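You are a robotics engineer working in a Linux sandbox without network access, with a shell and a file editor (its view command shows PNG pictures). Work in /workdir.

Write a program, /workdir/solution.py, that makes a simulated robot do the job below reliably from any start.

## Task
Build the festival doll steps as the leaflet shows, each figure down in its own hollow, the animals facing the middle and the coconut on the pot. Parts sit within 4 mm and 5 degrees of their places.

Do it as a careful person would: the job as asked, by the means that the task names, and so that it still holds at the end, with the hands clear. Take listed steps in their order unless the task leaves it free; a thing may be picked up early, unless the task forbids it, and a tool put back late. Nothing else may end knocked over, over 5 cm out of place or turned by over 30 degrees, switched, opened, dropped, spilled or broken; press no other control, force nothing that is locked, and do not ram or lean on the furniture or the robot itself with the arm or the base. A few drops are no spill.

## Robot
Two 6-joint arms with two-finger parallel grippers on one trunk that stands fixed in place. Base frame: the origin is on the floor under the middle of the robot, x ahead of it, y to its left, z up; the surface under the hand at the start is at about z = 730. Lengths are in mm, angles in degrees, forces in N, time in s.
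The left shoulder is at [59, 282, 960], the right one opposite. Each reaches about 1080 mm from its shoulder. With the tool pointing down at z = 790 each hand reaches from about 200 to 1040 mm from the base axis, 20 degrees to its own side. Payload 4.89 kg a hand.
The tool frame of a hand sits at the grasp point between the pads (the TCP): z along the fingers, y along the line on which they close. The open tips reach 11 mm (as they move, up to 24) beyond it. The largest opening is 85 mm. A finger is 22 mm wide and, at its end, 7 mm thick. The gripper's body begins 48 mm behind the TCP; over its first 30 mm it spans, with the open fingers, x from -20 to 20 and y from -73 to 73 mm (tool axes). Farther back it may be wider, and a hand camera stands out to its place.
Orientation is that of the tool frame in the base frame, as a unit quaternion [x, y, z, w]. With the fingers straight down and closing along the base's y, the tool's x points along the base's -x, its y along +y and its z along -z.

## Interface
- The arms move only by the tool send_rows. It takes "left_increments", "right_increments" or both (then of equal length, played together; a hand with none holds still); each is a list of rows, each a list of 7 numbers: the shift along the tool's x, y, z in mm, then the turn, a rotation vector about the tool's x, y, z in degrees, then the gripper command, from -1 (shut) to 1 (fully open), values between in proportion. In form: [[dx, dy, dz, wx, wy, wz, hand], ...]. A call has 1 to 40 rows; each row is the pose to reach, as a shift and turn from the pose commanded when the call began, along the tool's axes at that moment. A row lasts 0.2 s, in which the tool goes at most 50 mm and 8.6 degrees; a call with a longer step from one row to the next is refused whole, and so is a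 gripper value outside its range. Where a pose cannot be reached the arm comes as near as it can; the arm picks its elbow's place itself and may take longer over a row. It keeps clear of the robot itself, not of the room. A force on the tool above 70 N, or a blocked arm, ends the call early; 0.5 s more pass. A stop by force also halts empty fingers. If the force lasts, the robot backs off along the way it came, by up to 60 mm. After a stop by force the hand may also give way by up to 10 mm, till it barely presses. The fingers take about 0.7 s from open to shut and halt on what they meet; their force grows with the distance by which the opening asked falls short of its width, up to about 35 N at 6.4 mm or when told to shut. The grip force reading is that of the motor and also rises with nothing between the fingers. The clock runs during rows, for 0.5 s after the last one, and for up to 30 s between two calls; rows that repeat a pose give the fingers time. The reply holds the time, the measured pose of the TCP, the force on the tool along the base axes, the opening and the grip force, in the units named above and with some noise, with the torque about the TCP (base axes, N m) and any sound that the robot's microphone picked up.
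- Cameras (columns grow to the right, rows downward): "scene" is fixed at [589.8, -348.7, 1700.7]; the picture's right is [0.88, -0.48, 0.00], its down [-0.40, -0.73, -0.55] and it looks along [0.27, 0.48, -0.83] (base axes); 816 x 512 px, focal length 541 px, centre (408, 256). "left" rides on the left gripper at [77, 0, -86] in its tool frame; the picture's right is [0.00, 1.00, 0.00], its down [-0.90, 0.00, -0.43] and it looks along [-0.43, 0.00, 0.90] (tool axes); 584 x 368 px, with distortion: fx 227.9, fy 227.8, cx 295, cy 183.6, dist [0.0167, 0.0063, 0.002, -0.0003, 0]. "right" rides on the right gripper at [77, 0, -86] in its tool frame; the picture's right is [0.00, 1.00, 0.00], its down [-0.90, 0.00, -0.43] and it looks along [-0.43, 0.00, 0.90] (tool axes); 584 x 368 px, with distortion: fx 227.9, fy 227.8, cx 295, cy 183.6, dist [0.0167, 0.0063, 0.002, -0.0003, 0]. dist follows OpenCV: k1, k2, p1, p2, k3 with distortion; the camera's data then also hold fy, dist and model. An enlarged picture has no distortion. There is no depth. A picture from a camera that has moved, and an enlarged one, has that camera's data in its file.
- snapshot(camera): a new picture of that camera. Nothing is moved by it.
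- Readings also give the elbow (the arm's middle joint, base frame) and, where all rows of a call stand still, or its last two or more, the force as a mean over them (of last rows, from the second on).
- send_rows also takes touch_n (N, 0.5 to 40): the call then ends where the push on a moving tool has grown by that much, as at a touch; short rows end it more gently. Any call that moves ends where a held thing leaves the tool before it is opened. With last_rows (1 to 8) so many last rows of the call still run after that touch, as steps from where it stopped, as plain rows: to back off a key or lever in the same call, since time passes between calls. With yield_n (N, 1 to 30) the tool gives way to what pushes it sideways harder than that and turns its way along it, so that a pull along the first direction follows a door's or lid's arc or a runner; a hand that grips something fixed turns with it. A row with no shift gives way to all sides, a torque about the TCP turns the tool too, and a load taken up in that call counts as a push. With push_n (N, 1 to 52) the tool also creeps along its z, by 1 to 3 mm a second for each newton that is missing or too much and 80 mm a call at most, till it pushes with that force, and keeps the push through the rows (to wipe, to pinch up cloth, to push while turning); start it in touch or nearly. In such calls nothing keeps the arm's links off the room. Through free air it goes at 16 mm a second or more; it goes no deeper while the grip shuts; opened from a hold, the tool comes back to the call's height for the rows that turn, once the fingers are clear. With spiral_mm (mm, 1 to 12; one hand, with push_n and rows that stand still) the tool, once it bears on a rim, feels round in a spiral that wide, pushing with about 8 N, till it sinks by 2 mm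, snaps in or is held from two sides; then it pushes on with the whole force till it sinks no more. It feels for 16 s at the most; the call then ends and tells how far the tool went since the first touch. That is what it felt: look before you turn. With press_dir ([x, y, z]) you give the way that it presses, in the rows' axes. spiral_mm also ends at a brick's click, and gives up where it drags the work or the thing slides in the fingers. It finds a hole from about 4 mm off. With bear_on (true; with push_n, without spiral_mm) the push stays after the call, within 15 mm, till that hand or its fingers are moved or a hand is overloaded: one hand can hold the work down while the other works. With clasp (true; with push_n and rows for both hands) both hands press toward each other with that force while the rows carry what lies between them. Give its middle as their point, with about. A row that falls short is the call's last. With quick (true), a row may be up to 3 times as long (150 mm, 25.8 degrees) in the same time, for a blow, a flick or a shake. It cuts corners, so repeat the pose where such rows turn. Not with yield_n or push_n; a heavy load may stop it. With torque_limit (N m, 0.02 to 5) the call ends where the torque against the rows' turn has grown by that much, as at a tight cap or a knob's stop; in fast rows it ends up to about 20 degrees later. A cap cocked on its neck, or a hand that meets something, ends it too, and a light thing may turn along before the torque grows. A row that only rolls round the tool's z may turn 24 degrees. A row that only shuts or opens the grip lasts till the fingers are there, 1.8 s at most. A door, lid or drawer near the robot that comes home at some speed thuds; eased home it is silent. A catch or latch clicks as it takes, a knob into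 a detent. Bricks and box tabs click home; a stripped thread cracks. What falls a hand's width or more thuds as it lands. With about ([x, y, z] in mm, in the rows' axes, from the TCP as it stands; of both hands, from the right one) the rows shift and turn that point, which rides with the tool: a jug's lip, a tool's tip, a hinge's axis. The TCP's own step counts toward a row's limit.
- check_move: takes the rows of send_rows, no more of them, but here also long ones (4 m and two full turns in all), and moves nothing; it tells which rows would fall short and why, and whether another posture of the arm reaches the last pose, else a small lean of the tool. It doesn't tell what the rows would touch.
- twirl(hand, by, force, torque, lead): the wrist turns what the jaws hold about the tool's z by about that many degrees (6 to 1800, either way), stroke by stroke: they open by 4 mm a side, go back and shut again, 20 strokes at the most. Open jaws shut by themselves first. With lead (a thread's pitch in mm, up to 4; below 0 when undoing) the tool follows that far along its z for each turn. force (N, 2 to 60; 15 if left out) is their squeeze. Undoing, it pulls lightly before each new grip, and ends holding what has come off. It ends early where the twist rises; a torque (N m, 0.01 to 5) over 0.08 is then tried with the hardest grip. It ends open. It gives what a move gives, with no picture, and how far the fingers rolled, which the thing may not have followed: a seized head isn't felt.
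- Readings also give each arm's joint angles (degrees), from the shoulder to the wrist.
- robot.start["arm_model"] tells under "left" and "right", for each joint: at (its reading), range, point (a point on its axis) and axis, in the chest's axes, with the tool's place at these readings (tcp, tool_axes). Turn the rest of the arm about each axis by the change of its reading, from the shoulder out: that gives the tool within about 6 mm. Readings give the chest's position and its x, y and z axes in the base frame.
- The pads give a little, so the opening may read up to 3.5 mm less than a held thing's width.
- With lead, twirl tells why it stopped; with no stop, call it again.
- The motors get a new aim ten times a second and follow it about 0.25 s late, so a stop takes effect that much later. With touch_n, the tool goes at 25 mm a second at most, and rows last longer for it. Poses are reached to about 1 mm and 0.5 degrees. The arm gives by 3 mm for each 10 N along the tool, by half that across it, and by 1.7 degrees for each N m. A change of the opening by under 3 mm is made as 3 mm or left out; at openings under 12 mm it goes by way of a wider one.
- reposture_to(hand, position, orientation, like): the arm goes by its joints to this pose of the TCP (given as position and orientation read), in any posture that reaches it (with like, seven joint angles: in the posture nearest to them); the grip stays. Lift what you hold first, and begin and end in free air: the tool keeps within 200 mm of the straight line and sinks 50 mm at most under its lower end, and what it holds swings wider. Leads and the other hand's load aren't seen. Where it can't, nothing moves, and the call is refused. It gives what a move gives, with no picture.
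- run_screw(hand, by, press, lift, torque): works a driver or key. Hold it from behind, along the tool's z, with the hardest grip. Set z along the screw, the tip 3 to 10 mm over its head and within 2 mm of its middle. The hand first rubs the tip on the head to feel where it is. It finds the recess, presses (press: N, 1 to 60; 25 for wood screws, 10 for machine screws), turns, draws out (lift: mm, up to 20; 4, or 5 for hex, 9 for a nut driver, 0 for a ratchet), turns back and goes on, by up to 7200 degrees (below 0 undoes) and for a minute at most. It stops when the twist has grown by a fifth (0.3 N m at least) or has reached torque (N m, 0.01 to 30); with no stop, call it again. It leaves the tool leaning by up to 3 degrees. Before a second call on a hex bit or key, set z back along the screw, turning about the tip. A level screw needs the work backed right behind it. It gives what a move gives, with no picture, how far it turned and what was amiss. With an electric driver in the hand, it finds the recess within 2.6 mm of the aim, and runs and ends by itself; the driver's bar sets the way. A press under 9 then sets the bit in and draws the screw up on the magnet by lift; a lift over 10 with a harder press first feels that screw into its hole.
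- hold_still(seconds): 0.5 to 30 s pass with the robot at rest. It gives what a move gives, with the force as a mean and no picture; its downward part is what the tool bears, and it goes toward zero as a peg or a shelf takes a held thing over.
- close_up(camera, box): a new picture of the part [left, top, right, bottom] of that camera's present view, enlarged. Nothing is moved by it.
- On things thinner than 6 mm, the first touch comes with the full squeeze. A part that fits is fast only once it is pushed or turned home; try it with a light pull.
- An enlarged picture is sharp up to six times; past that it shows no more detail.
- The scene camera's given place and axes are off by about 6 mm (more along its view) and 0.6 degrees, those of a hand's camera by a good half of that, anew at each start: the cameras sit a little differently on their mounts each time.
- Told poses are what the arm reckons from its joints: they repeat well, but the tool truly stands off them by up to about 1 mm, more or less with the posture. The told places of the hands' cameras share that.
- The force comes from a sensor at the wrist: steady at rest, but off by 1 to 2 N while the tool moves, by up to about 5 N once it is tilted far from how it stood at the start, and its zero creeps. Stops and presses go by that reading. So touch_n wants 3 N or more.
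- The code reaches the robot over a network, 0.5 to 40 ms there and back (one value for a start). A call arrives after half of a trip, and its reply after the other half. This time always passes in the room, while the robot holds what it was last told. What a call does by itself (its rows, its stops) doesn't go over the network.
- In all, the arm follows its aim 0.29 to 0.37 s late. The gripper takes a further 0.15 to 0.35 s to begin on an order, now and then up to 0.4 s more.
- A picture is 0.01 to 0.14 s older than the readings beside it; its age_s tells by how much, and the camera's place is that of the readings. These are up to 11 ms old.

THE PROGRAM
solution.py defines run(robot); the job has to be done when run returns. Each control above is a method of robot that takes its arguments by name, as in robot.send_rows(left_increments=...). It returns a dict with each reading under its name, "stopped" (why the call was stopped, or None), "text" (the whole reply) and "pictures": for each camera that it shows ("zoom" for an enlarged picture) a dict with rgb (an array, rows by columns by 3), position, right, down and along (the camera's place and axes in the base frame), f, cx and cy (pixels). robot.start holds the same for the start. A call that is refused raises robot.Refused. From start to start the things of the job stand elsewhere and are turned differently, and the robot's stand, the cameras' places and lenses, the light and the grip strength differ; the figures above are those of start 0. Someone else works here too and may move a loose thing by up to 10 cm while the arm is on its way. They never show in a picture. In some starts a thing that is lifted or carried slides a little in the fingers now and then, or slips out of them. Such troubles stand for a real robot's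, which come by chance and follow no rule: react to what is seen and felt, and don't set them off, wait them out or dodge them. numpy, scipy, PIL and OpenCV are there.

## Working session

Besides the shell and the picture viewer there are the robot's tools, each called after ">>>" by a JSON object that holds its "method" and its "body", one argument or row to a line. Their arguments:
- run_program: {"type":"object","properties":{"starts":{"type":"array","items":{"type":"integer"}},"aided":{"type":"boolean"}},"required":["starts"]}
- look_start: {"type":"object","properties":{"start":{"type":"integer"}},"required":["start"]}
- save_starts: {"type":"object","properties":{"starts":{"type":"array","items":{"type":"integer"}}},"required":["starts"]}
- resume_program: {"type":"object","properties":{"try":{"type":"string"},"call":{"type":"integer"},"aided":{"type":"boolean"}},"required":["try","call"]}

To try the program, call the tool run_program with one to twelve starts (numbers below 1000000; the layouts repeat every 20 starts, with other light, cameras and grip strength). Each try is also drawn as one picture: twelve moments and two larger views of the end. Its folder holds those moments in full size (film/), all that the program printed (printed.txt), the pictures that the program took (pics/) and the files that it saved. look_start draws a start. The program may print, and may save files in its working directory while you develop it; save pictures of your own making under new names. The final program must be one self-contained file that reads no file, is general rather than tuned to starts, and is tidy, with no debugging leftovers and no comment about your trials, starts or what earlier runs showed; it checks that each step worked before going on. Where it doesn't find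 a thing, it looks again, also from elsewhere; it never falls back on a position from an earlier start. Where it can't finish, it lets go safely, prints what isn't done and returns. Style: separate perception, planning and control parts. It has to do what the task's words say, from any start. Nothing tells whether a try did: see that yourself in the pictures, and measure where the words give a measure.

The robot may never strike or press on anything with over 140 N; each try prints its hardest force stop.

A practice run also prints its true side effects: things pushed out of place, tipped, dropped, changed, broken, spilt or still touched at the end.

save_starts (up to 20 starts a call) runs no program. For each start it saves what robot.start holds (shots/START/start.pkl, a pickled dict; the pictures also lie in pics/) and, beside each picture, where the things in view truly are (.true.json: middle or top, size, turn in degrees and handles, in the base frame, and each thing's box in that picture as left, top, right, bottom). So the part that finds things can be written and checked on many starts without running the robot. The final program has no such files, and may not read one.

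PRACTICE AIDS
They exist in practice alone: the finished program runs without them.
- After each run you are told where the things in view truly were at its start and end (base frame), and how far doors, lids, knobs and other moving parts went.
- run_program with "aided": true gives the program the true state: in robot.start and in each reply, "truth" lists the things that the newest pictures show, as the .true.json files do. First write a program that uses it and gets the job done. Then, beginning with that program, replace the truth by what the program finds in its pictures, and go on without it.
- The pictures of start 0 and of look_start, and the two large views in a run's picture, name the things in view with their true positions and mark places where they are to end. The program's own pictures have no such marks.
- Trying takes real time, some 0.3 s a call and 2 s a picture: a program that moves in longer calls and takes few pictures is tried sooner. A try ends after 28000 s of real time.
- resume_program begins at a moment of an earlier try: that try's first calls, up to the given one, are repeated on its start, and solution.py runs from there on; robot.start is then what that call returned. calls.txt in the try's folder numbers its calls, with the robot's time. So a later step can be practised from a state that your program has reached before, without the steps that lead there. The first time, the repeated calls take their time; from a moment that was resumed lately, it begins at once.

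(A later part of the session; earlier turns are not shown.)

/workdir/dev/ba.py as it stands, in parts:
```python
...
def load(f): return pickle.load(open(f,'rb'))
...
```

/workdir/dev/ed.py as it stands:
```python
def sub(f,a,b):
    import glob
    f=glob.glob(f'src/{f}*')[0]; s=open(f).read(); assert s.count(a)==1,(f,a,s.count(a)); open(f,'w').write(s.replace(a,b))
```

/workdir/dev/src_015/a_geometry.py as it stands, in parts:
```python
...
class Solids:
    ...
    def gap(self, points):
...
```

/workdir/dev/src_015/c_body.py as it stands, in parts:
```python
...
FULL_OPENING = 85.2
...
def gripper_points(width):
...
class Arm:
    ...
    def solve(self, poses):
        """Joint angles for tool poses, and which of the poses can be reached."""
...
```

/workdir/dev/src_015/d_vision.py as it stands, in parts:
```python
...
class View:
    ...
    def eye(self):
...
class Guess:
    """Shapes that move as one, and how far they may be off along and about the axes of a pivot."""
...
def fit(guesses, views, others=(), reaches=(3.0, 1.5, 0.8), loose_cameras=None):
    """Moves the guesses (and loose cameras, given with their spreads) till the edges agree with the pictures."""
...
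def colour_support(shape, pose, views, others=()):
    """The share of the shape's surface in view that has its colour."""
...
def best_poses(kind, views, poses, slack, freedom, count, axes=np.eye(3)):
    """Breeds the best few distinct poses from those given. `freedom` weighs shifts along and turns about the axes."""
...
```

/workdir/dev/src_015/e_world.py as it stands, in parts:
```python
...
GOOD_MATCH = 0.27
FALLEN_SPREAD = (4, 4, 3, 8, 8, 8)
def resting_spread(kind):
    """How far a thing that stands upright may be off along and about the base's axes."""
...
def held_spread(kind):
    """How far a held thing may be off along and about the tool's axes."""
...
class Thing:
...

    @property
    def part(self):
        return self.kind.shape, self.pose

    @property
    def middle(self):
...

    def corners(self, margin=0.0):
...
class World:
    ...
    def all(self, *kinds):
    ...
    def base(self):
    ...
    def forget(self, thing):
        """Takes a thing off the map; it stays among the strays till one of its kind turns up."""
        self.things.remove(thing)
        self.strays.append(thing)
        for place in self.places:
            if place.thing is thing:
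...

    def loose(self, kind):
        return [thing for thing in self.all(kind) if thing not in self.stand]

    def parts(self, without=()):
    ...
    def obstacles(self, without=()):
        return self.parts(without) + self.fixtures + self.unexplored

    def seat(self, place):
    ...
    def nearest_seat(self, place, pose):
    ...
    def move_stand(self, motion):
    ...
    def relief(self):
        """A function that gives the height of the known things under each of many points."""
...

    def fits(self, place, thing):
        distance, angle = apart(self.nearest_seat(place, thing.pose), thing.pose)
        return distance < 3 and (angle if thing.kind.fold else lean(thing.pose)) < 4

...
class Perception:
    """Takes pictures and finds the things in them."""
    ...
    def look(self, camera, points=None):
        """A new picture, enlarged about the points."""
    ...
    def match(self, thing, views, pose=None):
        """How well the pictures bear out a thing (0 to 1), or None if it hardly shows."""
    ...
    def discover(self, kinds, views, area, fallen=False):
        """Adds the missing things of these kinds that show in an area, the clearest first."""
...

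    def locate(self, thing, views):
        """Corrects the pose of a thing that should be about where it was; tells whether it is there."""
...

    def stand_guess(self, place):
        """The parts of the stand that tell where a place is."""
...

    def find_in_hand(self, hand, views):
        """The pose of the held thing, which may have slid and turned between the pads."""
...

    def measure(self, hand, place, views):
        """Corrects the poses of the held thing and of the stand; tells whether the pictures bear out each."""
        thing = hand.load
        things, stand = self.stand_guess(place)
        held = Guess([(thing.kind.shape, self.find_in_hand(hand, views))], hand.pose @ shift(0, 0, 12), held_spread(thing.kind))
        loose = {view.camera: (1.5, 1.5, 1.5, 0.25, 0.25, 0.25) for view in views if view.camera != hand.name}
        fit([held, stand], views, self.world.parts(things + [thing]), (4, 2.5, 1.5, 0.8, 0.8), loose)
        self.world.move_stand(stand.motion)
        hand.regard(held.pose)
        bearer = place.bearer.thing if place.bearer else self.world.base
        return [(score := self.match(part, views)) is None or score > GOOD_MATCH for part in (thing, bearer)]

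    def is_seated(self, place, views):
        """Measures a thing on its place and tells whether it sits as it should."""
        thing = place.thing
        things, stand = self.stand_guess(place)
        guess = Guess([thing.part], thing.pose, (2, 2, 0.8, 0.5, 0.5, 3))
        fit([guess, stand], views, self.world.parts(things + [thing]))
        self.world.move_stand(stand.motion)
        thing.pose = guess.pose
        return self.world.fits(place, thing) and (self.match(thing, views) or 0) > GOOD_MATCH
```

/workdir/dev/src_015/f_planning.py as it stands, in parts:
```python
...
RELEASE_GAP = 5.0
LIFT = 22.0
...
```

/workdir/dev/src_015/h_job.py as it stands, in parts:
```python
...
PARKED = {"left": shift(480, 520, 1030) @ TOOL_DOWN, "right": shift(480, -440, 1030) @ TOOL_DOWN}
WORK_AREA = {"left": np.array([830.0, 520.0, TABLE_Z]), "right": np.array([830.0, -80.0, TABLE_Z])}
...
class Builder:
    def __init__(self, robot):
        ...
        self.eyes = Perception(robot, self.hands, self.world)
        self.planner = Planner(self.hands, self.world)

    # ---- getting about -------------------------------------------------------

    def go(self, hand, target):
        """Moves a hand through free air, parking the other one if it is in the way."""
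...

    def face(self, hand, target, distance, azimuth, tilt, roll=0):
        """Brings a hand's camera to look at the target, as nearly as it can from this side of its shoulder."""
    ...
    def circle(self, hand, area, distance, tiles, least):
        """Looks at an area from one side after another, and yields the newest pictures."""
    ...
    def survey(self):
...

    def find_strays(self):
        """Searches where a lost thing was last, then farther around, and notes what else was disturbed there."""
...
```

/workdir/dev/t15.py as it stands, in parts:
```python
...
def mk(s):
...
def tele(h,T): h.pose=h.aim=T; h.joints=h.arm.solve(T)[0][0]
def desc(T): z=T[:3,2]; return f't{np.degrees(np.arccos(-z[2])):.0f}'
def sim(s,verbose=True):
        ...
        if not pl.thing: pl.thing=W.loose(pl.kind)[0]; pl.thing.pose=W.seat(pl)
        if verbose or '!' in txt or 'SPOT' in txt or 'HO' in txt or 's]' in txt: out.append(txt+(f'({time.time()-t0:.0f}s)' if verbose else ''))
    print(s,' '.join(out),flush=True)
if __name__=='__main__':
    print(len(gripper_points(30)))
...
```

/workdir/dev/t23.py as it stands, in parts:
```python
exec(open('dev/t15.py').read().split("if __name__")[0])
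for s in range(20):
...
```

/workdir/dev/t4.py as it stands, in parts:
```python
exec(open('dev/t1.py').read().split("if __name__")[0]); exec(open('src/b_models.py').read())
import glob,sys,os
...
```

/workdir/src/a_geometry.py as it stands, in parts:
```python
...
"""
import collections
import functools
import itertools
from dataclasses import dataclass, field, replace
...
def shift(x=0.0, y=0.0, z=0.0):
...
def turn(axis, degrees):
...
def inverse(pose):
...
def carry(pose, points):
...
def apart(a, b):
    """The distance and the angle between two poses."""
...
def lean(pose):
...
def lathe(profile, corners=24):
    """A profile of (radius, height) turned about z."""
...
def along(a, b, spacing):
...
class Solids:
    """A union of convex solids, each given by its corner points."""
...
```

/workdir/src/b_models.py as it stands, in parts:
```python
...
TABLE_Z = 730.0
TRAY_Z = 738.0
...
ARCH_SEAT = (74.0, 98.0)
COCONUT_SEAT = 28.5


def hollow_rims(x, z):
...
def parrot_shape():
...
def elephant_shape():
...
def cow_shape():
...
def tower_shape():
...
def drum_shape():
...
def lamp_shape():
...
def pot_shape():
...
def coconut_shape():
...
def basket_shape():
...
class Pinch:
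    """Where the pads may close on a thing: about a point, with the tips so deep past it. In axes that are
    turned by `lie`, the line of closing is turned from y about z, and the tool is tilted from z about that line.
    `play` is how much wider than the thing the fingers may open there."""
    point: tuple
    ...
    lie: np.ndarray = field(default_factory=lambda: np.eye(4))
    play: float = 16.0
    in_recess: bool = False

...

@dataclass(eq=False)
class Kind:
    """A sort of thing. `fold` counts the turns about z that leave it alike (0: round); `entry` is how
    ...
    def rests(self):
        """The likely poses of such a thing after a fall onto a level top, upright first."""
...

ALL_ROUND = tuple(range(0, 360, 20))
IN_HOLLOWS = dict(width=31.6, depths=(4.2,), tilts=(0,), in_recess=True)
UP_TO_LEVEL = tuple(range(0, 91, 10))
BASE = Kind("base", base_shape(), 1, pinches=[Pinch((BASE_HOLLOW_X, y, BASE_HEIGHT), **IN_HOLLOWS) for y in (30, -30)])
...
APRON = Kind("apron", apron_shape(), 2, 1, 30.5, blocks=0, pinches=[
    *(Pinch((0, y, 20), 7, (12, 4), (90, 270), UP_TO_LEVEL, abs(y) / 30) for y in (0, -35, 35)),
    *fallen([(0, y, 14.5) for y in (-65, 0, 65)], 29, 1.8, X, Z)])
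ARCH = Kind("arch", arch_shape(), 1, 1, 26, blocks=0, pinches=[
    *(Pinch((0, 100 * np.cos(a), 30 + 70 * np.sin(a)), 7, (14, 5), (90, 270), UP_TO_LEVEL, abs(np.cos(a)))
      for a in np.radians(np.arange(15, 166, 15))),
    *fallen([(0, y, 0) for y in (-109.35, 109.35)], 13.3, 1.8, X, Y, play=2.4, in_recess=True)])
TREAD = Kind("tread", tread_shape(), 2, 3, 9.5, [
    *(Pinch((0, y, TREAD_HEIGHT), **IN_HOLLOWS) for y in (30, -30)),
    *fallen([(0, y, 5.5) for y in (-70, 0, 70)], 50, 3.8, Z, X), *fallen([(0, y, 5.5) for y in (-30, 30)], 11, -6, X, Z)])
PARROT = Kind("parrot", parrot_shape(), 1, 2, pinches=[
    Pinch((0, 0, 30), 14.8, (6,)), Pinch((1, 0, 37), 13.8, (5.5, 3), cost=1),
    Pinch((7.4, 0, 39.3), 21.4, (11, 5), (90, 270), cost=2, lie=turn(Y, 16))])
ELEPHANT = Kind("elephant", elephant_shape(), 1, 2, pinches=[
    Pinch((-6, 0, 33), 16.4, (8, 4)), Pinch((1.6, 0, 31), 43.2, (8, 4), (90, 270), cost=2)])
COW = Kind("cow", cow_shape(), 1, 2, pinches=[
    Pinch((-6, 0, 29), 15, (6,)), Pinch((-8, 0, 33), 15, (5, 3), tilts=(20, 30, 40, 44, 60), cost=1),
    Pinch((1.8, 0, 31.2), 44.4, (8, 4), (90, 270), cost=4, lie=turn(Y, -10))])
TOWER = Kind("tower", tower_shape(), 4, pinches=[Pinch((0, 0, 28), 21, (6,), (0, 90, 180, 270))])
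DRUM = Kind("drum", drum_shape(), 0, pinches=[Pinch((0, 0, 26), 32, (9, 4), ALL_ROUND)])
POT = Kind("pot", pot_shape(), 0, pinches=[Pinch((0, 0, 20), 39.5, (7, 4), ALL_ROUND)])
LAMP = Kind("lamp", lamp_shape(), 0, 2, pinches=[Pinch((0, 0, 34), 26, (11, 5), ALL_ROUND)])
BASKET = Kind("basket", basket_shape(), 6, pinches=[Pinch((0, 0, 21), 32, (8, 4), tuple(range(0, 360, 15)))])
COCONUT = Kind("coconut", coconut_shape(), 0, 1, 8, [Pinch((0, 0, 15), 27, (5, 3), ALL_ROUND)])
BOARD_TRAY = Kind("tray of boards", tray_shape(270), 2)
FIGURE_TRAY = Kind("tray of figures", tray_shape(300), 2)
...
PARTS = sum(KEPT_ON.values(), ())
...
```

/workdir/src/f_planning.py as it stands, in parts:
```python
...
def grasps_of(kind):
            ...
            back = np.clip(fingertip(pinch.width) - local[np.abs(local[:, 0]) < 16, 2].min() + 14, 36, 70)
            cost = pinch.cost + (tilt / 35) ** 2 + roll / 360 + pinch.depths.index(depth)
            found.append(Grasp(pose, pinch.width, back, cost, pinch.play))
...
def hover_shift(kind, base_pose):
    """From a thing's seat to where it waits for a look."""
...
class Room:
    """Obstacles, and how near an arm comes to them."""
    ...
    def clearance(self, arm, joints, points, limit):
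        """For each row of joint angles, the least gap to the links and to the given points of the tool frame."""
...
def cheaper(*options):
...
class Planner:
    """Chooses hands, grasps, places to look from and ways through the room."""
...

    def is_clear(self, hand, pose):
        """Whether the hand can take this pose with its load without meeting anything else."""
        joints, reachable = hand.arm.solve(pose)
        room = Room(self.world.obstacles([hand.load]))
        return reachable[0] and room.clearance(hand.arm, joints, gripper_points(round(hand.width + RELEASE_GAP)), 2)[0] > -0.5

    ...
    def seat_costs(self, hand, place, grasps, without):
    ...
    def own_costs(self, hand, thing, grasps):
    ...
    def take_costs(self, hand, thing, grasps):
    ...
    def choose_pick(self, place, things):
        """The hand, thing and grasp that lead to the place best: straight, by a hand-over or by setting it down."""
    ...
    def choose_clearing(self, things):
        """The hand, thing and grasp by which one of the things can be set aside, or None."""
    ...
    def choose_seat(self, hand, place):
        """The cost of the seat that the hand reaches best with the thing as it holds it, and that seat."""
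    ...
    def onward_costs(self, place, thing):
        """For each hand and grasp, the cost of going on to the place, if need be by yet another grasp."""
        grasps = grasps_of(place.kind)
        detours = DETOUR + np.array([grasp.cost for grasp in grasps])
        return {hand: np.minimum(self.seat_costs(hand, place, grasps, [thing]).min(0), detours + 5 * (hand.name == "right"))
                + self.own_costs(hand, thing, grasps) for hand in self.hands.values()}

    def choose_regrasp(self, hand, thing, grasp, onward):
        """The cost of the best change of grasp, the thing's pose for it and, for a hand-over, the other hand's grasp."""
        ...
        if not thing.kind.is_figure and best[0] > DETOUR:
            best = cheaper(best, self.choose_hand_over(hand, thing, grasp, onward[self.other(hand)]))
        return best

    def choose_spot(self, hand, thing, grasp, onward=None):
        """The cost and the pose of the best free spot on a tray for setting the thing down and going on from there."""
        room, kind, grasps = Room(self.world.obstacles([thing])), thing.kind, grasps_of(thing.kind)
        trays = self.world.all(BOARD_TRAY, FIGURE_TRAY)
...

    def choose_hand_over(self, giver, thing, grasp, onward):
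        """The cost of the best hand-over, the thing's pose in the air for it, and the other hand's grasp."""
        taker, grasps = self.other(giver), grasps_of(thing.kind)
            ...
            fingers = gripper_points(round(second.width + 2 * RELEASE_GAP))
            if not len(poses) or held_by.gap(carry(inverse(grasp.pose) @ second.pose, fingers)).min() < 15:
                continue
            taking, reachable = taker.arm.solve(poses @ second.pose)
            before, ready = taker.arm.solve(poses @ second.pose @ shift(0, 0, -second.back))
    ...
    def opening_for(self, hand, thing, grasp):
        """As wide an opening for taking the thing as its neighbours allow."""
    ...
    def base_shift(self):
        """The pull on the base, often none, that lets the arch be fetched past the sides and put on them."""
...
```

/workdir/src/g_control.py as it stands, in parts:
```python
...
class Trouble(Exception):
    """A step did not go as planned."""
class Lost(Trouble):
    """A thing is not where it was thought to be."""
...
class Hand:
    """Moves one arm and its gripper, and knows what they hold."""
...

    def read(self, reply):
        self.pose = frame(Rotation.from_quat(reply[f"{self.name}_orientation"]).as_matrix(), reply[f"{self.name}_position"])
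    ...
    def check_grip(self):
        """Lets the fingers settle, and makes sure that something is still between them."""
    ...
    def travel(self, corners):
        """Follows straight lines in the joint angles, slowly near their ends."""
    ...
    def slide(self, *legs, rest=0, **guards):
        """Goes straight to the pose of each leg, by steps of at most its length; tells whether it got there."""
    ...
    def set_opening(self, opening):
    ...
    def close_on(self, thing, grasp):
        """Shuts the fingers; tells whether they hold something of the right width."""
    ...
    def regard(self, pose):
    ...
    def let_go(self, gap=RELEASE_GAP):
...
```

```bash
cd /workdir && python3 - <<'E'
exec(open('dev/ed.py').read())
s=open('src/e_world.py').read()
a=s.index('    def locate(self'); b=s.index('    def stand_guess')
s=s[:a]+'''    def refit(self, thing, views, pivot, spread, ranges):
        """How well a thing matches, and where, when it is let shift along and turn about the pivot's axes within these ranges."""
        shape, rng = thing.kind.shape, np.random.default_rng(0)
        steps = rng.uniform(-1, 1, (3000, 6)) * ranges * np.repeat((1, min(1, 45 / shape.radius)), 3)
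        seeds = np.tile(np.eye(4), (len(steps), 1, 1))
        seeds[:, :3, 3], seeds[:, :3, :3] = steps[:, :3], Rotation.from_rotvec(steps[:, 3:], degrees=True).as_matrix()
        starts = best_poses(thing.kind, views, pivot @ seeds @ inverse(pivot) @ thing.pose, 2, np.sign(ranges), 3, pivot[:3, :3])
        options = []
        for start in (thing.pose, *starts):
            guess = Guess([(shape, start)], pivot, spread)
            fit([guess], views, self.world.parts([thing]), (3, 2, 1.2, 0.8))
            options.append((self.match(thing, views, guess.pose) or 0, guess.pose))
        return max(options, key=lambda option: option[0] / (1 + sum(apart(option[1], thing.pose)) / 80))

    def refit_lying(self, thing, views):
        if lean(thing.pose) > 4:
            return self.refit(thing, views, shift(*thing.middle), FALLEN_SPREAD, (6, 6, 4, 12, 12, 12))
        return self.refit(thing, views, shift(*thing.middle), resting_spread(thing.kind), (12, 12, 0, 0, 0, 25 * (thing.kind.fold > 0)))

    def locate(self, thing, views):
        """Corrects the pose of a thing that should be about where it was; tells whether it is there."""
        score, pose = self.refit_lying(thing, views)
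        if score > GOOD_MATCH:
            thing.pose = pose
        return score > GOOD_MATCH

    def locate_held(self, hand, views):
        """Corrects the pose of the held thing, which may have slid between the pads; tells whether it shows there."""
        score, pose = self.refit(hand.load, views, hand.pads, held_spread(hand.load.kind), (14, 0, 14, 0, 25, 0))
        if score > GOOD_MATCH:
            hand.regard(pose)
        return score > GOOD_MATCH

    def locate_stand(self, views, area):
        """Finds the base anew, and takes what is built on it along."""
        world, stand, known = self.world, self.world.stand, self.world.things
        world.things = [thing for thing in known if thing not in stand]
        self.discover([BASE], views, area)
        found, world.things = world.all(BASE), known
        if found and apart(found[0].pose, world.base.pose)[1] < 60:
            world.move_stand(found[0].pose @ inverse(world.base.pose))

    def gone(self, views, middle, reach):
        """The parts about a point that should show in the pictures and do not."""
        held = [hand.load for hand in self.hands.values()]
        things = [thing for thing in self.world.all(*PARTS) if thing not in held
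                  and np.linalg.norm(thing.middle - middle) < reach + thing.kind.shape.radius]
        return [thing for thing in things if colour_support(*thing.part, views, self.world.parts([thing])) < 0.4
                and self.match(thing, views) is not None and self.refit_lying(thing, views)[0] < 0.7 * GOOD_MATCH]

'''+s[b:]
a=s.index('    def find_in_hand'); 
s=s[:a]+'''    def measure(self, hand, place, views):
        """Corrects the poses of the held thing and of the stand; tells whether the pictures bear out each."""
        thing = hand.load
        things, stand = self.stand_guess(place)
        self.locate_held(hand, views[:1])
        held = Guess([thing.part], hand.pads, held_spread(thing.kind))
        loose = {view.camera: (1.5, 1.5, 1.5, 0.25, 0.25, 0.25) for view in views[1:]}
        fit([held, stand], views, self.world.parts(things + [thing]), (6, 4, 2.5, 1.5, 0.8, 0.8)[0 if loose else 1:], loose)
        self.world.move_stand(stand.motion)
        hand.regard(held.pose)
        return [(score := self.match(part, views)) is None or score > GOOD_MATCH for part in (thing, self.world.bearer(place))]

    def locate_placed(self, place, views):
        """Measures a thing on its place against the stand; tells whether it shows there."""
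        thing = place.thing
        things, stand = self.stand_guess(place)
        guess = Guess([thing.part], thing.pose, (2, 2, 0.8, 0.5, 0.5, 3))
        fit([guess, stand], views, self.world.parts(things + [thing]))
        self.world.move_stand(stand.motion)
        thing.pose = guess.pose
        return (score := self.match(thing, views)) is None or score > GOOD_MATCH
'''
s=s.replace('''        """Takes a thing off the map; it stays among the strays till one of its kind turns up."""
        self.things.remove(thing)
        self.strays.append(thing)
''','''        """Takes a part off the map; it stays among the strays till one of its kind turns up."""
        self.strays.append(thing)
        if thing is not self.base:
            self.things.remove(thing)
''')
s=s.replace('''        return self.parts(without) + self.fixtures + self.unexplored
''','''        zones = [(Solids([lathe([(130, 0), (130, stray.kind.shape.high[2])], 8)]), shift(*stray.middle[:2], TRAY_Z)) for stray in self.strays]
        return self.parts(without) + self.fixtures + self.unexplored + zones

    def bearer(self, place):
        return place.bearer.thing if place.bearer else self.base

    def crowding(self, kind, pose, reach):
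        """The loose parts within reach of such a thing at this pose, the nearest first."""
        points = carry(pose, kind.shape.face_points[::3])
        gaps = {thing: thing.kind.shape.gap(carry(inverse(thing.pose), points)).min() for thing in self.loose(*PARTS)}
        return sorted((thing for thing in gaps if gaps[thing] < reach), key=gaps.get)
''')
s=s.replace('''    def loose(self, kind):
        return [thing for thing in self.all(kind) if thing not in self.stand]''','''    def loose(self, *kinds):
        return [thing for thing in self.all(*kinds) if thing not in self.stand]''')
s=s.replace('''    def fits(self, place, thing):
        distance, angle = apart(self.nearest_seat(place, thing.pose), thing.pose)
        return distance < 3 and (angle if thing.kind.fold else lean(thing.pose)) < 4''','''    def fits(self, place, thing, leniency=1.0):
        distance, angle = apart(self.nearest_seat(place, thing.pose), thing.pose)
        return distance < 3 * leniency and (angle if thing.kind.fold else lean(thing.pose)) < 4 * leniency''')
open('src/e_world.py','w').write(s)

sub('g','''    def read(self, reply):''','''    @property
    def pads(self):
        return self.pose @ shift(0, 0, 12)

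    def read(self, reply):''')

s=open('src/h_job.py').read()
a=s.index('    def find_strays')
s=s[:a]+'''    def search(self, stray):
        """Searches where a lost thing was last, then farther around, and notes what else was disturbed there."""
        world, last = self.world, np.r_[stray.middle[:2], TRAY_Z]
        hands = [hand for hand in self.hands.values() if not hand.load]
        for middle, reach, distance in [(last, 125, 270), (last, 260, 400)] + [(middle, 280, 420) for middle in WORK_AREA.values()]:
            area = middle, reach * X, reach * Y
            hand = min(hands, key=lambda hand: np.linalg.norm(hand.arm.shoulder - middle))
            self.make_room(hand)
            for views in self.circle(hand, area, distance + stray.kind.shape.radius, 2 if stray.kind.is_figure else 1, 2):
                if stray is world.base:
                    self.eyes.locate_stand(views, area)
                    self.base_is_near = False
                for thing in self.eyes.gone(views, middle, reach):
                    world.forget(thing)
                self.eyes.discover(PARTS, views, area, fallen=True)
                if stray not in world.strays:
                    return
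        world.strays.remove(stray)
        raise Trouble(f"the {stray.kind.name} could not be found again")

    def inspect(self):
        """Looks the stand over, and frees the places of figures that no longer sit right."""
        world, hand = self.world, self.hands["left"]
        self.make_room(hand)
        if not self.face(hand, world.base.middle + 90 * Z, 300, 0, 20):
            return
        for place in world.places:
            if place.thing and place.kind.is_figure:
                if not self.eyes.locate_placed(place, [self.eyes.look(hand.name, place.thing.corners(25))]):
                    world.forget(place.thing)
                elif not world.fits(place, place.thing, 1.5):
                    place.thing = None

    # ---- taking and leaving --------------------------------------------------

    def reach_for(self, hand, thing, grasp):
        """Looks at a thing from just behind the grasp, moves in and shuts the fingers on it."""
        self.planner.failures[hand, thing, grasp] += 1
        hand.opening = self.planner.opening_for(hand, thing, grasp)
        back, giver = shift(0, 0, -grasp.back), self.planner.other(hand)
        self.go(hand, thing.pose @ grasp.pose @ back)
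        if abs(hand.width - hand.opening) > 3:
            hand.set_opening(hand.opening)
        if not self.eyes.locate(thing, [self.eyes.look(hand.name, thing.corners(14))]):
            if giver.load is not thing:
                raise Lost(thing, "is not where it was")
            giver.check_grip()
            raise Trouble(f"the {thing.kind.name} does not show in the other hand")
        for neighbour in self.eyes.gone([self.eyes.look(hand.name)], thing.middle, 120):
            raise Lost(neighbour, "is not where it was")
        target = thing.pose @ grasp.pose
        if not self.planner.is_clear(hand, target, thing, hand.opening):
            raise Trouble(f"the {thing.kind.name} cannot be taken as planned")
        hand.slide((target @ shift(0, 0, 4 - grasp.back), 5), (target @ shift(0, 0, -8), 5), (target, 3), touch_n=6)
        if apart(hand.pose, target)[0] > 2.5 or not hand.close_on(thing, grasp):
            hand.set_opening(min(grasp.width + grasp.play, FULL_OPENING))
            hand.slide((hand.aim @ back, 12))
            raise Trouble(f"the {thing.kind.name} was not gripped")
        self.planner.failures[hand, thing, grasp] -= 1

    def pick(self, hand, thing, grasp):
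        self.reach_for(hand, thing, grasp)
        hand.slide((shift(0, 0, LIFT) @ hand.aim, 8))

    def bring(self, hand, pose):
        """Carries the held thing to a pose in the air, and looks how it sits in the fingers."""
        self.go(hand, pose @ hand.grasp.pose)
        if not self.eyes.locate_held(hand, [self.eyes.look(hand.name, hand.load.corners(14))]):
            hand.check_grip()

    def hand_over(self, giver, pose, grasp):
        self.bring(giver, pose)
        self.reach_for(self.planner.other(giver), giver.load, grasp)
        giver.let_go(2 * RELEASE_GAP)

    def set_down(self, hand, pose):
        self.bring(hand, shift(0, 0, LIFT) @ pose)
        hand.slide((shift(0, 0, 8) @ pose @ hand.grasp.pose, 5), (shift(0, 0, -8) @ pose @ hand.grasp.pose, 2), touch_n=3)
        hand.let_go()

    def set_aside(self, hand):
        cost, pose = self.planner.choose_spot(hand, hand.load, hand.grasp)
        if not np.isfinite(cost):
            raise Trouble(f"there is no room to set the {hand.load.kind.name} down")
        self.set_down(hand, pose)

    def draw_base_near(self):
        """Slides the base toward the robot if the arch could not be put on it otherwise."""
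        world, hand, grasps = self.world, self.hands["left"], grasps_of(BASE)
        pull = self.planner.base_shift()
        if pull.any():
            self.reach_for(hand, world.base, grasps[np.argmin(self.planner.take_costs(hand, world.base, grasps))])
            hand.slide((shift(*pull) @ hand.aim, 5))
            hand.let_go()
            for place in world.places:
                if place.thing:
                    place.thing.pose = world.seat(place)
        self.base_is_near = True

    # ---- building ------------------------------------------------------------

    def measure(self, hand, place, watched):
        """Looks at the held thing and at its place, with the other hand's camera too if it is watching.
        Tells whether the pictures agree with what was expected."""
        thing, expected = hand.load, hand.load.pose
        seat = Thing(thing.kind, self.world.nearest_seat(place, thing.pose))
        points = np.vstack([thing.corners(8), seat.corners(30)])
        cameras = [hand.name] + [self.planner.other(hand).name] * watched
        held, borne = self.eyes.measure(hand, place, [self.eyes.look(camera, points) for camera in cameras])
        if not held:
            hand.check_grip()
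        if watched and not borne:
            raise Lost(self.world.bearer(place), "is not where it was")
        return held and borne and apart(expected, thing.pose)[0] < 2.5

    def watch(self, hand, place):
        """Brings the other hand's camera to look at a place from the side."""
        target, distance = (self.world.seat(place)[:3, 3] + 20 * Z, 340) if place.kind.is_figure else (self.world.base.middle + 70 * Z, 440)
        return self.face(self.planner.other(hand), target, distance, 5, 35)

    def put(self, hand, place, seat):
        """Lowers the held thing into its place and checks that it sits there."""
        thing, kind = hand.load, place.kind
        hover = shift(*hover_shift(kind, self.world.base.pose))
        self.go(hand, hover @ seat @ hand.grasp.pose)
        watched = False
        for attempt in range(4):
            if watched or attempt or not kind.is_figure or not self.measure(hand, place, False):
                watched = watched or self.watch(hand, place)
                self.measure(hand, place, watched)
            seated = self.world.nearest_seat(place, thing.pose) @ hand.grasp.pose
            if not self.planner.is_clear(hand, seated, thing, hand.width + RELEASE_GAP):
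                raise Trouble(f"the {kind.name} has slid too far in the fingers")
            above, rim, below = (shift(0, 0, height) @ seated for height in (kind.entry + 7, kind.entry + 2, -6))
            hand.slide((above, 5), (rim, 2), (below, 2), touch_n=4 if kind.is_figure else 9)
            if hand.pose[2, 3] - seated[2, 3] < 1.8 + 0.5 * attempt:
                break
            hand.slide((above, 8), (hover @ seated, 8), rest=2)
        else:
            hand.grasp.cost = np.inf
            raise Trouble(f"the {kind.name} does not go into its place")
        hand.let_go()
        place.thing = thing
        if not self.eyes.locate_placed(place, [self.eyes.look(hand.name, thing.corners(25))]):
            raise Lost(thing, "did not stay in its place")
        if not self.world.fits(place, thing):
            place.thing = None
            raise Trouble(f"the {kind.name} does not sit right")

    def fetch(self, place):
        """Picks up a thing for the place, or else one that is in the way."""
        world, planner = self.world, self.planner
        in_the_way = world.crowding(place.kind, world.seat(place), 8)
        things = [thing for thing in in_the_way if thing.kind is place.kind] or world.loose(place.kind)
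        choice = planner.choose_pick(place, things) if set(in_the_way) <= set(things) else planner.choose_clearing(in_the_way)
        if choice is None:
            near = [other for pose in [thing.pose for thing in things] + [world.seat(place)] for other in world.crowding(place.kind, pose, 70)]
            choice = planner.choose_clearing([other for other in dict.fromkeys(near) if other.kind is not place.kind])
        if choice is None:
            raise Trouble(f"no {place.kind.name} can be taken")
        self.pick(*choice)

    def deliver(self, hand, place):
        """Brings the held thing to its place, or first changes the grasp on it."""
        cost, seat = self.planner.choose_seat(hand, place)
        if cost > DETOUR or hand.grasp.cost == np.inf:
            onward, pose, grasp = self.planner.choose_regrasp(hand, hand.load, hand.grasp, self.planner.onward_costs(place, hand.load))
            if onward < cost + hand.grasp.cost:
                return self.hand_over(hand, pose, grasp) if grasp else self.set_down(hand, pose)
        if not np.isfinite(cost):
            raise Trouble(f"the {place.kind.name} cannot be brought to its place")
        return self.put(hand, place, seat)

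    def advance(self, place):
        """Takes the next step toward filling a place."""
        hand = next((hand for hand in self.hands.values() if hand.load), None)
        if self.world.strays:
            self.search(self.world.strays[0])
        elif hand and hand.load.kind is place.kind:
            self.deliver(hand, place)
        elif hand:
            self.set_aside(hand)
        elif not self.base_is_near and self.world.loose(ARCH):
            self.draw_base_near()
        else:
            self.fetch(place)

    def next_place(self, steps):
        """The first empty place that is still worth trying; only figures may be passed over."""
        for place in self.world.places:
            if not place.thing and self.world.bearer(place) and steps[place] < 20:
                return place
            if not place.thing and not place.kind.is_figure:
                return None
        return None

    def build(self):
        self.survey()
        steps = collections.Counter()
        for _ in range(3):
            while place := self.next_place(steps):
                steps[place] += 1
                try:
                    self.advance(place)
                except Trouble as trouble:
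                    print(f"{place.name}: {trouble}")
                    if isinstance(trouble, Lost):
                        self.world.forget(trouble.thing)
            if any(hand.load for hand in self.hands.values()):
                return
            self.inspect()
            if not self.next_place(steps):
                return

    def withdraw(self):
        """Leaves the hands empty and clear of the work."""
        for hand in self.hands.values():
            with contextlib.suppress(Trouble):
                if hand.load:
                    self.set_aside(hand)
            with contextlib.suppress(Trouble):
                if hand.load:
                    hand.slide((shift(0, 0, TABLE_Z - hand.pose[2, 3]) @ hand.aim, 5), touch_n=4)
                    hand.let_go()
            with contextlib.suppress(Trouble):
                self.go(hand, PARKED[hand.name])


def run(robot):
    builder = Builder(robot)
    for phase in (builder.build, builder.withdraw):
        try:
            phase()
        except (Trouble, robot.Refused) as trouble:
            print(f"Stopped: {trouble}")
    missing = [place.name for place in builder.world.places if not place.thing]
    print("Not done: " + ", ".join(missing) if missing else "The doll steps are built.")
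'''
s=s.replace('''        self.planner = Planner(self.hands, self.world)
''','''        self.planner = Planner(self.hands, self.world)
        self.base_is_near = False
''')
a=s.index('    def go(self'); b=s.index('    def face(self')
s=s[:a]+'''    def make_room(self, hand):
        """Parks the other hand if it is free; tells whether it moved."""
        other = self.planner.other(hand)
        if other.load or apart(other.pose, PARKED[other.name])[0] < 10:
            return False
        route = self.planner.route(other, PARKED[other.name], 0.08) or self.planner.route(other, PARKED[other.name], 0.035)
        if route:
            other.travel(route)
        return bool(route)

    def go(self, hand, target):
        """Moves a hand through free air, parking the other one if it is in the way."""
        if max(apart(hand.pose, target)) < 1:
            return
        route = self.planner.route(hand, target, 0.08)
        if route is None and self.make_room(hand):
            route = self.planner.route(hand, target, 0.08)
        route = route or self.planner.route(hand, target, 0.035)
        if route is None:
            raise Trouble(f"the {hand.name} arm has no free way")
        hand.travel(route)

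'''+s[b:]
open('src/h_job.py','w').write(s)
sub('a','import collections\n','import collections\nimport contextlib\n')
sub('f','''    def is_clear(self, hand, pose):
        """Whether the hand can take this pose with its load without meeting anything else."""
        joints, reachable = hand.arm.solve(pose)
        room = Room(self.world.obstacles([hand.load]))
        return reachable[0] and room.clearance(hand.arm, joints, gripper_points(round(hand.width + RELEASE_GAP)), 2)[0] > -0.5''','''    def is_clear(self, hand, pose, thing, width):
        """Whether the hand can take this pose at this opening and meet nothing but the thing."""
        joints, reachable = hand.arm.solve(pose)
        return reachable[0] and Room(self.world.obstacles([thing])).clearance(hand.arm, joints, gripper_points(round(width)), 2)[0] > -1''')
E
grep -n "def slide" -A9 src/g_control.py
```

```text
82:    def slide(self, *legs, rest=0, **guards):
83-        """Goes straight to the pose of each leg, by steps of at most its length; tells whether it got there."""
84-        poses = [self.aim]
85-        for target, step in legs:
86-            distance, angle = apart(poses[-1], target)
87-            count = int(np.clip(np.ceil(max(distance / step, angle / 4)), 1, 24))
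88-            poses += [between(poses[-1], target, (k + 1) / count) for k in range(count)]
89-        return self.send(poses[1:], rest, **guards)
90-
91-    def set_opening(self, opening):
```

```bash
cd /workdir && cat > dev/t34.py <<'E'
# mock-robot test of recovery planning: python3 dev/t34.py seed0 seed1 [kind]
exec(open('dev/t15.py').read().split("if __name__")[0])
TR=[]
def send(s,poses,rest=2,**g):
    T=poses[-1]
    if g.get('touch_n') and s.load: T=shift(0,0,6 if s.mode=='put' else 8)@T
    q,ok=s.arm.solve(poses)
    if not ok.all(): TR.append('UNREACH')
    tele(s,T); s.width=s.opening if s.opening else s.want
    if s.load: s.load.pose=s.pose@inverse(s.grasp.pose)
    return True
Hand.send=send; Hand.check_grip=lambda s:None
Perception.look=lambda *a,**k:None; Perception.locate=Perception.locate_held=Perception.locate_placed=lambda *a:True; Perception.gone=lambda *a:[]; Perception.measure=lambda *a:(True,True)
def wrapb(n,f):
    g=getattr(Builder,n)
    def w(s,*a): f(s,*a); return g(s,*a)
    setattr(Builder,n,w)
def _r(s,h,t,g): h.want=g.width; TR.append(f'{h.name[0]}:{t.kind.name[:3]}{desc(t.pose@g.pose)}/g{g.cost:.0f}')
wrapb('reach_for',_r); wrapb('put',lambda s,h,p,seat:(setattr(h,'mode','put'),TR.append('PUT'+desc(seat@h.grasp.pose)))); wrapb('set_down',lambda s,h,p:(setattr(h,'mode','sd'),TR.append(f'SD{lean(p):.0f}'))); wrapb('hand_over',lambda *a:TR.append('HO'))
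def scenario(seed,kname=None):
    rng=np.random.default_rng(seed); b=mk(int(rng.integers(20))); W,P=b.world,b.planner
    for h in b.hands.values(): tele(h,PARKED[h.name])
    W.move_stand(shift(*P.base_shift())); b.base_is_near=True
    k=rng.choice([i for i,p in enumerate(W.places) if kname in (None,p.kind.name) or kname=='fig' and p.kind.is_figure]); pl=W.places[k]
    for p in W.places[:k]: t=W.loose(p.kind)[rng.integers(len(W.loose(p.kind)))]; t.pose=W.seat(p); p.thing=t
    t=W.loose(pl.kind)[0]; a,c=t.middle,W.seat(pl)[:3,3]; W.things.remove(t); relief=W.relief(); room=Room(W.obstacles())
    for _ in range(3000):
        if _%300==0: r=rng.integers(1,len(t.kind.rests)) if rng.random()<.85 else 0
        if not t.kind.is_figure and t.kind is not TREAD: r=[i for i,x in enumerate(t.kind.rests) if x[2,3]<5 and i][rng.integers(2 if t.kind is not APRON else 1)]
        m=a+(c-a)*rng.random()+rng.normal(size=3)*(35+_/30); T=turn(Z,rng.uniform(0,360))@t.kind.rests[r]@turn(Z,rng.uniform(0,360)*(t.kind.fold==0)); T[:2,3]+=m[:2]-carry(T,t.kind.shape.middle)[:2]
        pts=carry(T,t.kind.shape.face_points); z=relief(pts); zc=float(relief(m[None])[0]); T[2,3]+=zc
        if (abs(z-zc)<1).mean()>.8 and room.gaps(pts+(zc+.7)*Z,3).min()>0 and 650<m[0]<1000: break
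    else: return None
    t.pose=T; W.things.append(t); others=[x for x in W.loose(pl.kind) if x is not t]
    for x in others: W.things.remove(x)
    return b,pl,t
if __name__=='__main__':
  for seed in range(int(sys.argv[1]),int(sys.argv[2])):
    sc=scenario(seed,(sys.argv+[None])[3])
    if not sc: continue
    b,pl,t=sc; TR.clear(); t0=time.time(); d=f'{seed} {pl.name} {t.middle.round().astype(int)} l{lean(t.pose):.0f}'; n=0
    for i in range(14):
        if pl.thing or n>2: break
        try: b.advance(pl)
        except Trouble as e: TR.append('!'+str(e).replace('the ','')); n+=1
    print('ok  ' if pl.thing else 'FAIL',d,' '.join(TR),f'{time.time()-t0:.0f}s',flush=True)
E
export OMP_NUM_THREADS=1 OPENBLAS_NUM_THREADS=1; (timeout 550 python3 dev/t34.py 0 14 > /tmp/a.txt 2>&1 &); timeout 550 python3 dev/t34.py 14 28 > /tmp/b.txt 2>&1; sleep 20; cat /tmp/a.txt /tmp/b.txt | cut -c1-260
```

```text
ok   0 left elephant [796 210 803] l102 l:elet22/g8 PUTt80 3s
ok   1 coconut [866  91 748] l0 r:coct30/g2 SD0 l:coct0/g1 PUTt0 4s
FAIL 2 middle tread [728 483 744] l180 l:tret0/g11 HO r:tret60/g0 HO l:tret90/g10 HO r:tret60/g0 HO l:tret90/g10 HO r:tret60/g0 HO l:tret90/g10 HO r:tret60/g0 HO l:tret90/g10 HO r:tret60/g0 HO l:tret90/g10 HO r:tret60/g0 HO l:tret90/g10 HO r:tret60/g0 13s
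ok   3 right side [821 196 752] l90 l:sidt0/g11 HO r:sidt10/g3 PUTt10 3s
ok   4 left lamp [684  68 752] l96 l:lamt37/g4 PUTt60 4s
FAIL 5 right cow [811  11 749] l105 l:cowt6/g13 SD105 l:cowt6/g13 SD105 l:cowt6/g13 SD105 l:cowt6/g13 SD105 l:cowt6/g13 SD105 l:cowt6/g13 SD105 l:cowt6/g13 SD105 53s
ok   6 coconut [793  12 751] l99 l:coct10/g7 PUTt90 5s
ok   7 left elephant [826 286 843] l102 l:elet3/g12 SD102 l:elet22/g8 PUTt80 5s
FAIL 8 top tread [793 459 744] l180 l:tret0/g11 HO r:tret60/g0 HO l:tret120/g10 HO r:tret60/g0 HO l:tret120/g10 HO r:tret60/g0 HO l:tret120/g10 HO r:tret60/g0 HO l:tret120/g10 HO r:tret60/g0 HO l:tret120/g10 HO r:tret60/g0 HO l:tret120/g10 HO r:tret60/g0 18s
ok   9 basket [734 229 764] l91 l:bast62/g2 PUTt30 7s
ok   10 right lamp [709  23 752] l96 r:lamt26/g6 PUTt70 7s
ok   11 arch [912 215 752] l90 l:arct0/g11 HO r:arct45/g0 HO l:arct30/g2 PUTt30 5s
FAIL 12 middle tread [737 489 754] l180 l:tret0/g10 HO r:tret60/g0 HO l:tret90/g10 HO r:tret60/g0 HO l:tret90/g10 HO r:tret60/g0 HO l:tret90/g10 HO r:tret60/g0 HO l:tret90/g10 HO r:tret60/g0 HO l:tret90/g10 HO r:tret60/g0 HO l:tret90/g10 HO r:tret60/g0 21s
ok   13 basket [730 151 764] l91 l:bast52/g2 PUTt40 1s
FAIL 14 right cow [737 -28 749] l105 r:cowt6/g13 SD105 l:cowt6/g13 SD105 l:cowt6/g13 SD105 l:cowt6/g13 SD105 l:cowt6/g13 SD105 l:cowt6/g13 SD105 l:cowt6/g13 SD105 51s
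FAIL 15 right elephant [853 162 843] l102 !no elephant can be taken !no elephant can be taken !no elephant can be taken 0s
ok   16 tower [847 -13 749] l103 r:towt3/g8 SD103 l:towt23/g5 PUTt80 8s
FAIL 17 right cow [804 -39 749] l105 l:cowt6/g13 SD105 l:cowt6/g13 SD105 l:cowt6/g13 SD105 l:cowt6/g13 SD105 l:cowt6/g13 SD105 l:cowt6/g13 SD105 l:cowt6/g13 SD105 75s
ok   18 pot [790  -4 756] l180 r:pott50/g14 SD107 l:pott37/g6 PUTt70 6s
FAIL 19 left parrot [792 142 800] l104 !no parrot can be taken !no parrot can be taken !no parrot can be taken 1s
FAIL 20 middle tread [725 512 744] l180 l:tret0/g11 HO r:tret60/g0 HO l:tret90/g10 HO r:tret60/g0 HO l:tret90/g10 HO r:tret60/g0 HO l:tret90/g10 HO r:tret60/g0 HO l:tret90/g10 HO r:tret60/g0 HO l:tret90/g10 HO r:tret60/g0 HO l:tret90/g10 HO r:tret60/g0 18s
FAIL 21 left cow [759  11 749] l105 r:cowt6/g13 SD105 l:cowt6/g13 SD105 l:cowt6/g13 SD105 l:cowt6/g13 SD105 l:cowt6/g13 SD105 l:cowt6/g13 SD105 l:cowt6/g13 SD105 55s
ok   22 pot [878 150 888] l180 l:pott80/g9 SD90 l:pott60/g2 PUTt30 5s
ok   23 right elephant [809  41 751] l102 r:elet32/g8 SD0 r:elet20/g2 PUTt20 8s
FAIL 24 top tread [756 483 763] l90 l:tret0/g10 HO r:tret45/g0 HO l:tret90/g10 HO r:tret60/g0 HO l:tret90/g10 HO r:tret60/g0 HO l:tret90/g10 HO r:tret60/g0 HO l:tret90/g10 HO r:tret60/g0 HO l:tret90/g10 HO r:tret60/g0 HO l:tret90/g10 HO r:tret60/g0 11s
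ok   25 apron [799 240 752] l90 l:aprt0/g11 HO r:aprt48/g1 PUTt20 2s
FAIL 26 right parrot [923  10 750] l103 l:bast0/g0 SD0 l:towt10/g0 SD0 !no parrot can be taken !no parrot can be taken !no parrot can be taken 11s
ok   27 right elephant [742  11 761] l0 l:elet0/g2 PUTt0 1s
```

```bash
cd /workdir && python3 - <<'E'
exec(open('dev/ed.py').read())
s=open('src/b_models.py').read()
a=s.index('PARROT = Kind'); b=s.index('BOARD_TRAY = ')
s=s[:a]+'''PARROT = Kind("parrot", parrot_shape(), 1, 2, pinches=[
    Pinch((0, 0, 30), 14.8, (6,)), Pinch((1, 0, 37), 13.8, (5.5, 3), cost=1),
    Pinch((7.4, 0, 39.3), 21.4, (11, 4, 1, -2), (90, 270), cost=2, lie=turn(Y, 16)), *toppled(52, 3)])
ELEPHANT = Kind("elephant", elephant_shape(), 1, 2, pinches=[
    Pinch((-6, 0, 33), 16.4, (8, 4)), Pinch((1.6, 0, 31), 43.2, (8, 4, 1, -2), (90, 270), cost=2), *toppled(43.5, -5)])
COW = Kind("cow", cow_shape(), 1, 2, pinches=[
    Pinch((-6, 0, 29), 15, (6,)), Pinch((-8, 0, 33), 15, (5, 3), tilts=(20, 30, 40, 44, 60), cost=1),
    Pinch((1.8, 0, 31.2), 44.4, (8, 4, 1, -2), (90, 270), cost=4, lie=turn(Y, -10)), *toppled(41, -4)])
TOWER = Kind("tower", tower_shape(), 4, pinches=[Pinch((0, 0, 28), 21, (6, 2), (0, 90, 180, 270)), *toppled(59)])
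DRUM = Kind("drum", drum_shape(), 0, pinches=[Pinch((0, 0, 26), 32, (9, 4), ALL_ROUND), *toppled(46)])
POT = Kind("pot", pot_shape(), 0, pinches=[Pinch((0, 0, 20), 39.5, (7, 4), ALL_ROUND), *toppled(37)[1:]])
LAMP = Kind("lamp", lamp_shape(), 0, 2, pinches=[Pinch((0, 0, 34), 26, (11, 5), ALL_ROUND), *toppled(51)])
BASKET = Kind("basket", basket_shape(), 6, pinches=[Pinch((0, 0, 21), 32, (8, 4), tuple(range(0, 360, 15))), *toppled(44)])
COCONUT = Kind("coconut", coconut_shape(), 0, 1, 8, [Pinch((0, 0, 15), 27, (5, 3), ALL_ROUND), *toppled(35)[1:]])
'''+s[b:]
s=s.replace('''@dataclass(eq=False)
class Kind:''','''def toppled(height, x=0.0):
    """The pinches that only serve to move a figure that lies on its side: across its foot, and from end to end."""
    return [Pinch((0, 0, 4), 32.9, (4,), ALL_ROUND, (70, 90, 110, 130, 160), cost=9),
            Pinch((x, 0, height / 2), height, (3,), tilts=tuple(range(0, 181, 15)), cost=18, lie=turn(X, 90), tilting=np.inf)]


@dataclass(eq=False)
class Kind:''')
s=s.replace("    play: float = 16.0\n","    tilting: float = 35.0\n    play: float = 16.0\n")
s=s.replace("    `play` is how much wider than the thing the fingers may open there.","    A tilt of `tilting` adds one to the cost; `play` is how much wider than the thing the fingers may open.")
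s=s.replace("ALL_ROUND = tuple(range(0, 360, 20))\n","").replace("COCONUT_SEAT = 28.5\n","COCONUT_SEAT = 28.5\nALL_ROUND = tuple(range(0, 360, 20))\n")
open('src/b_models.py','w').write(s)
sub('f',"(tilt / 35) ** 2","(tilt / pinch.tilting) ** 2")
sub('f','''        """For each hand and grasp, the cost of going on to the place, if need be by yet another grasp."""
        grasps = grasps_of(place.kind)
        detours = DETOUR + np.array([grasp.cost for grasp in grasps])
        return {hand: np.minimum(self.seat_costs(hand, place, grasps, [thing]).min(0), detours + 5 * (hand.name == "right"))
                + self.own_costs(hand, thing, grasps) for hand in self.hands.values()}
''','''        """For each hand and grasp, the cost of going on to the place; a figure may do so by yet another grasp."""
        grasps = grasps_of(place.kind)
        detours = np.array([DETOUR + 2 * grasp.cost if thing.kind.is_figure else np.inf for grasp in grasps])
        return {hand: np.minimum(self.seat_costs(hand, place, grasps, [thing]).min(0), detours + 5 * (hand.name == "right"))
                + self.own_costs(hand, thing, grasps) for hand in self.hands.values()}
''')
sub('f','''            best = cheaper(best, self.choose_hand_over(hand, thing, grasp, onward[self.other(hand)]))
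        return best
''','''            best = cheaper(best, self.choose_hand_over(hand, thing, grasp, onward[self.other(hand)]))
        if not thing.kind.is_figure and best[0] == np.inf:
            costs = self.own_costs(self.other(hand), thing, grasps_of(thing.kind))
            best = self.choose_hand_over(hand, thing, grasp, costs + DETOUR, onward[hand])
        return best
''')
sub('f','''    def choose_hand_over(self, giver, thing, grasp, onward):
        """The cost of the best hand-over, the thing's pose in the air for it, and the other hand's grasp."""''','''    def choose_hand_over(self, giver, thing, grasp, onward, returned=None):
        """The cost of the best hand-over, the thing's pose in the air for it, and the other hand's grasp.
        Where the giver's own onward costs are given, the thing has to be handed back."""''')
sub('f','''            if not len(poses) or held_by.gap(carry(inverse(grasp.pose) @ second.pose, fingers)).min() < 15:
                continue
''','''            if onward[k] == np.inf or not len(poses):
                break
            if held_by.gap(carry(inverse(grasp.pose) @ second.pose, fingers)).min() < 15 or \\
                    returned is not None and self.choose_hand_over(taker, thing, second, returned)[0] == np.inf:
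                continue
''')
E
export OMP_NUM_THREADS=1 OPENBLAS_NUM_THREADS=1; cat > dev/par.sh <<'E'
#!/bin/sh
# par.sh script a b c [args]
export OMP_NUM_THREADS=1 OPENBLAS_NUM_THREADS=1; s=$1; a=$2; b=$3; c=$4; shift 4
timeout 560 python3 $s $a $b $* > /tmp/a.txt 2>&1 &
timeout 560 python3 $s $b $c $* > /tmp/b.txt 2>&1; wait; cat /tmp/a.txt /tmp/b.txt | cut -c1-200
E
chmod +x dev/par.sh; dev/par.sh dev/t34.py 0 15 30
```

```text
ok   0 left elephant [796 210 803] l102 l:elet42/g8 PUTt60 2s
ok   1 coconut [866  91 748] l0 r:coct30/g2 SD0 l:coct0/g1 PUTt0 6s
ok   2 middle tread [728 483 744] l180 l:tret0/g11 HO r:tret60/g10 HO l:tret0/g10 PUTt0 10s
ok   3 right side [821 196 752] l90 l:sidt0/g11 HO r:sidt10/g3 PUTt10 4s
ok   4 left lamp [684  68 752] l96 l:lamt37/g4 PUTt60 5s
ok   5 right cow [811  11 749] l105 l:cowt6/g14 SD105 l:cowt36/g12 SD0 l:cowt10/g4 PUTt10 22s
ok   6 coconut [793  12 751] l99 l:coct10/g7 PUTt90 5s
ok   7 left elephant [826 286 843] l102 l:elet34/g13 SD102 l:elet32/g9 PUTt70 5s
ok   8 top tread [793 459 744] l180 l:tret0/g11 HO r:tret45/g10 HO l:tret45/g0 PUTt0 16s
ok   9 basket [734 229 764] l91 l:bast62/g2 PUTt30 6s
ok   10 right lamp [709  23 752] l96 r:lamt26/g6 PUTt70 5s
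ok   11 arch [912 215 752] l90 l:arct0/g11 HO r:arct45/g0 HO l:arct30/g2 PUTt30 5s
ok   12 middle tread [737 489 754] l180 l:tret0/g10 HO r:tret60/g10 HO l:tret0/g10 PUTt0 14s
ok   13 basket [730 151 764] l91 l:bast52/g2 PUTt40 1s
ok   14 right cow [737 -28 749] l105 l:cowt36/g11 PUTt70 1s
FAIL 15 right elephant [853 162 843] l102 !no elephant can be taken !no elephant can be taken !no elephant can be taken 1s
ok   16 tower [847 -13 749] l103 r:towt3/g9 SD103 l:towt43/g4 PUTt60 12s
ok   17 right cow [804 -39 749] l105 l:cowt26/g12 SD105 l:cowt36/g12 SD0 l:cowt10/g4 PUTt10 24s
ok   18 pot [790  -4 756] l180 r:pott50/g14 SD107 l:pott37/g6 PUTt70 7s
FAIL 19 left parrot [792 142 800] l104 !no parrot can be taken !no parrot can be taken !no parrot can be taken 1s
ok   20 middle tread [725 512 744] l180 l:tret0/g11 HO r:tret60/g10 HO l:tret0/g10 PUTt0 13s
ok   21 left cow [759  11 749] l105 r:cowt26/g12 SD105 l:cowt26/g12 SD105 l:cowt36/g12 SD0 l:cowt10/g4 PUTt10 37s
ok   22 pot [878 150 888] l180 l:pott80/g9 SD90 l:pott60/g2 PUTt30 8s
<string>:17: RuntimeWarning: invalid value encountered in arccos
ok   23 right elephant [809  41 751] l102 l:elet42/g8 SD0 l:eletnan/g2 PUTtnan 29s
ok   24 top tread [756 483 763] l90 l:tret0/g10 HO r:tret90/g10 HO l:tret90/g0 PUTt0 9s
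ok   25 apron [799 240 752] l90 l:aprt0/g11 HO r:aprt48/g1 PUTt20 4s
ok   26 right parrot [923  10 750] l103 r:part17/g17 SD103 l:part23/g10 PUTt80 3s
ok   27 right elephant [742  11 761] l0 l:elet0/g2 PUTt0 1s
ok   28 basket [712 256 764] l91 l:bast14/g6 SD91 l:bast62/g2 PUTt30 9s
ok   29 right side [897 136 752] l90 l:sidt0/g11 HO r:sidt46/g3 PUTt10 2s
```

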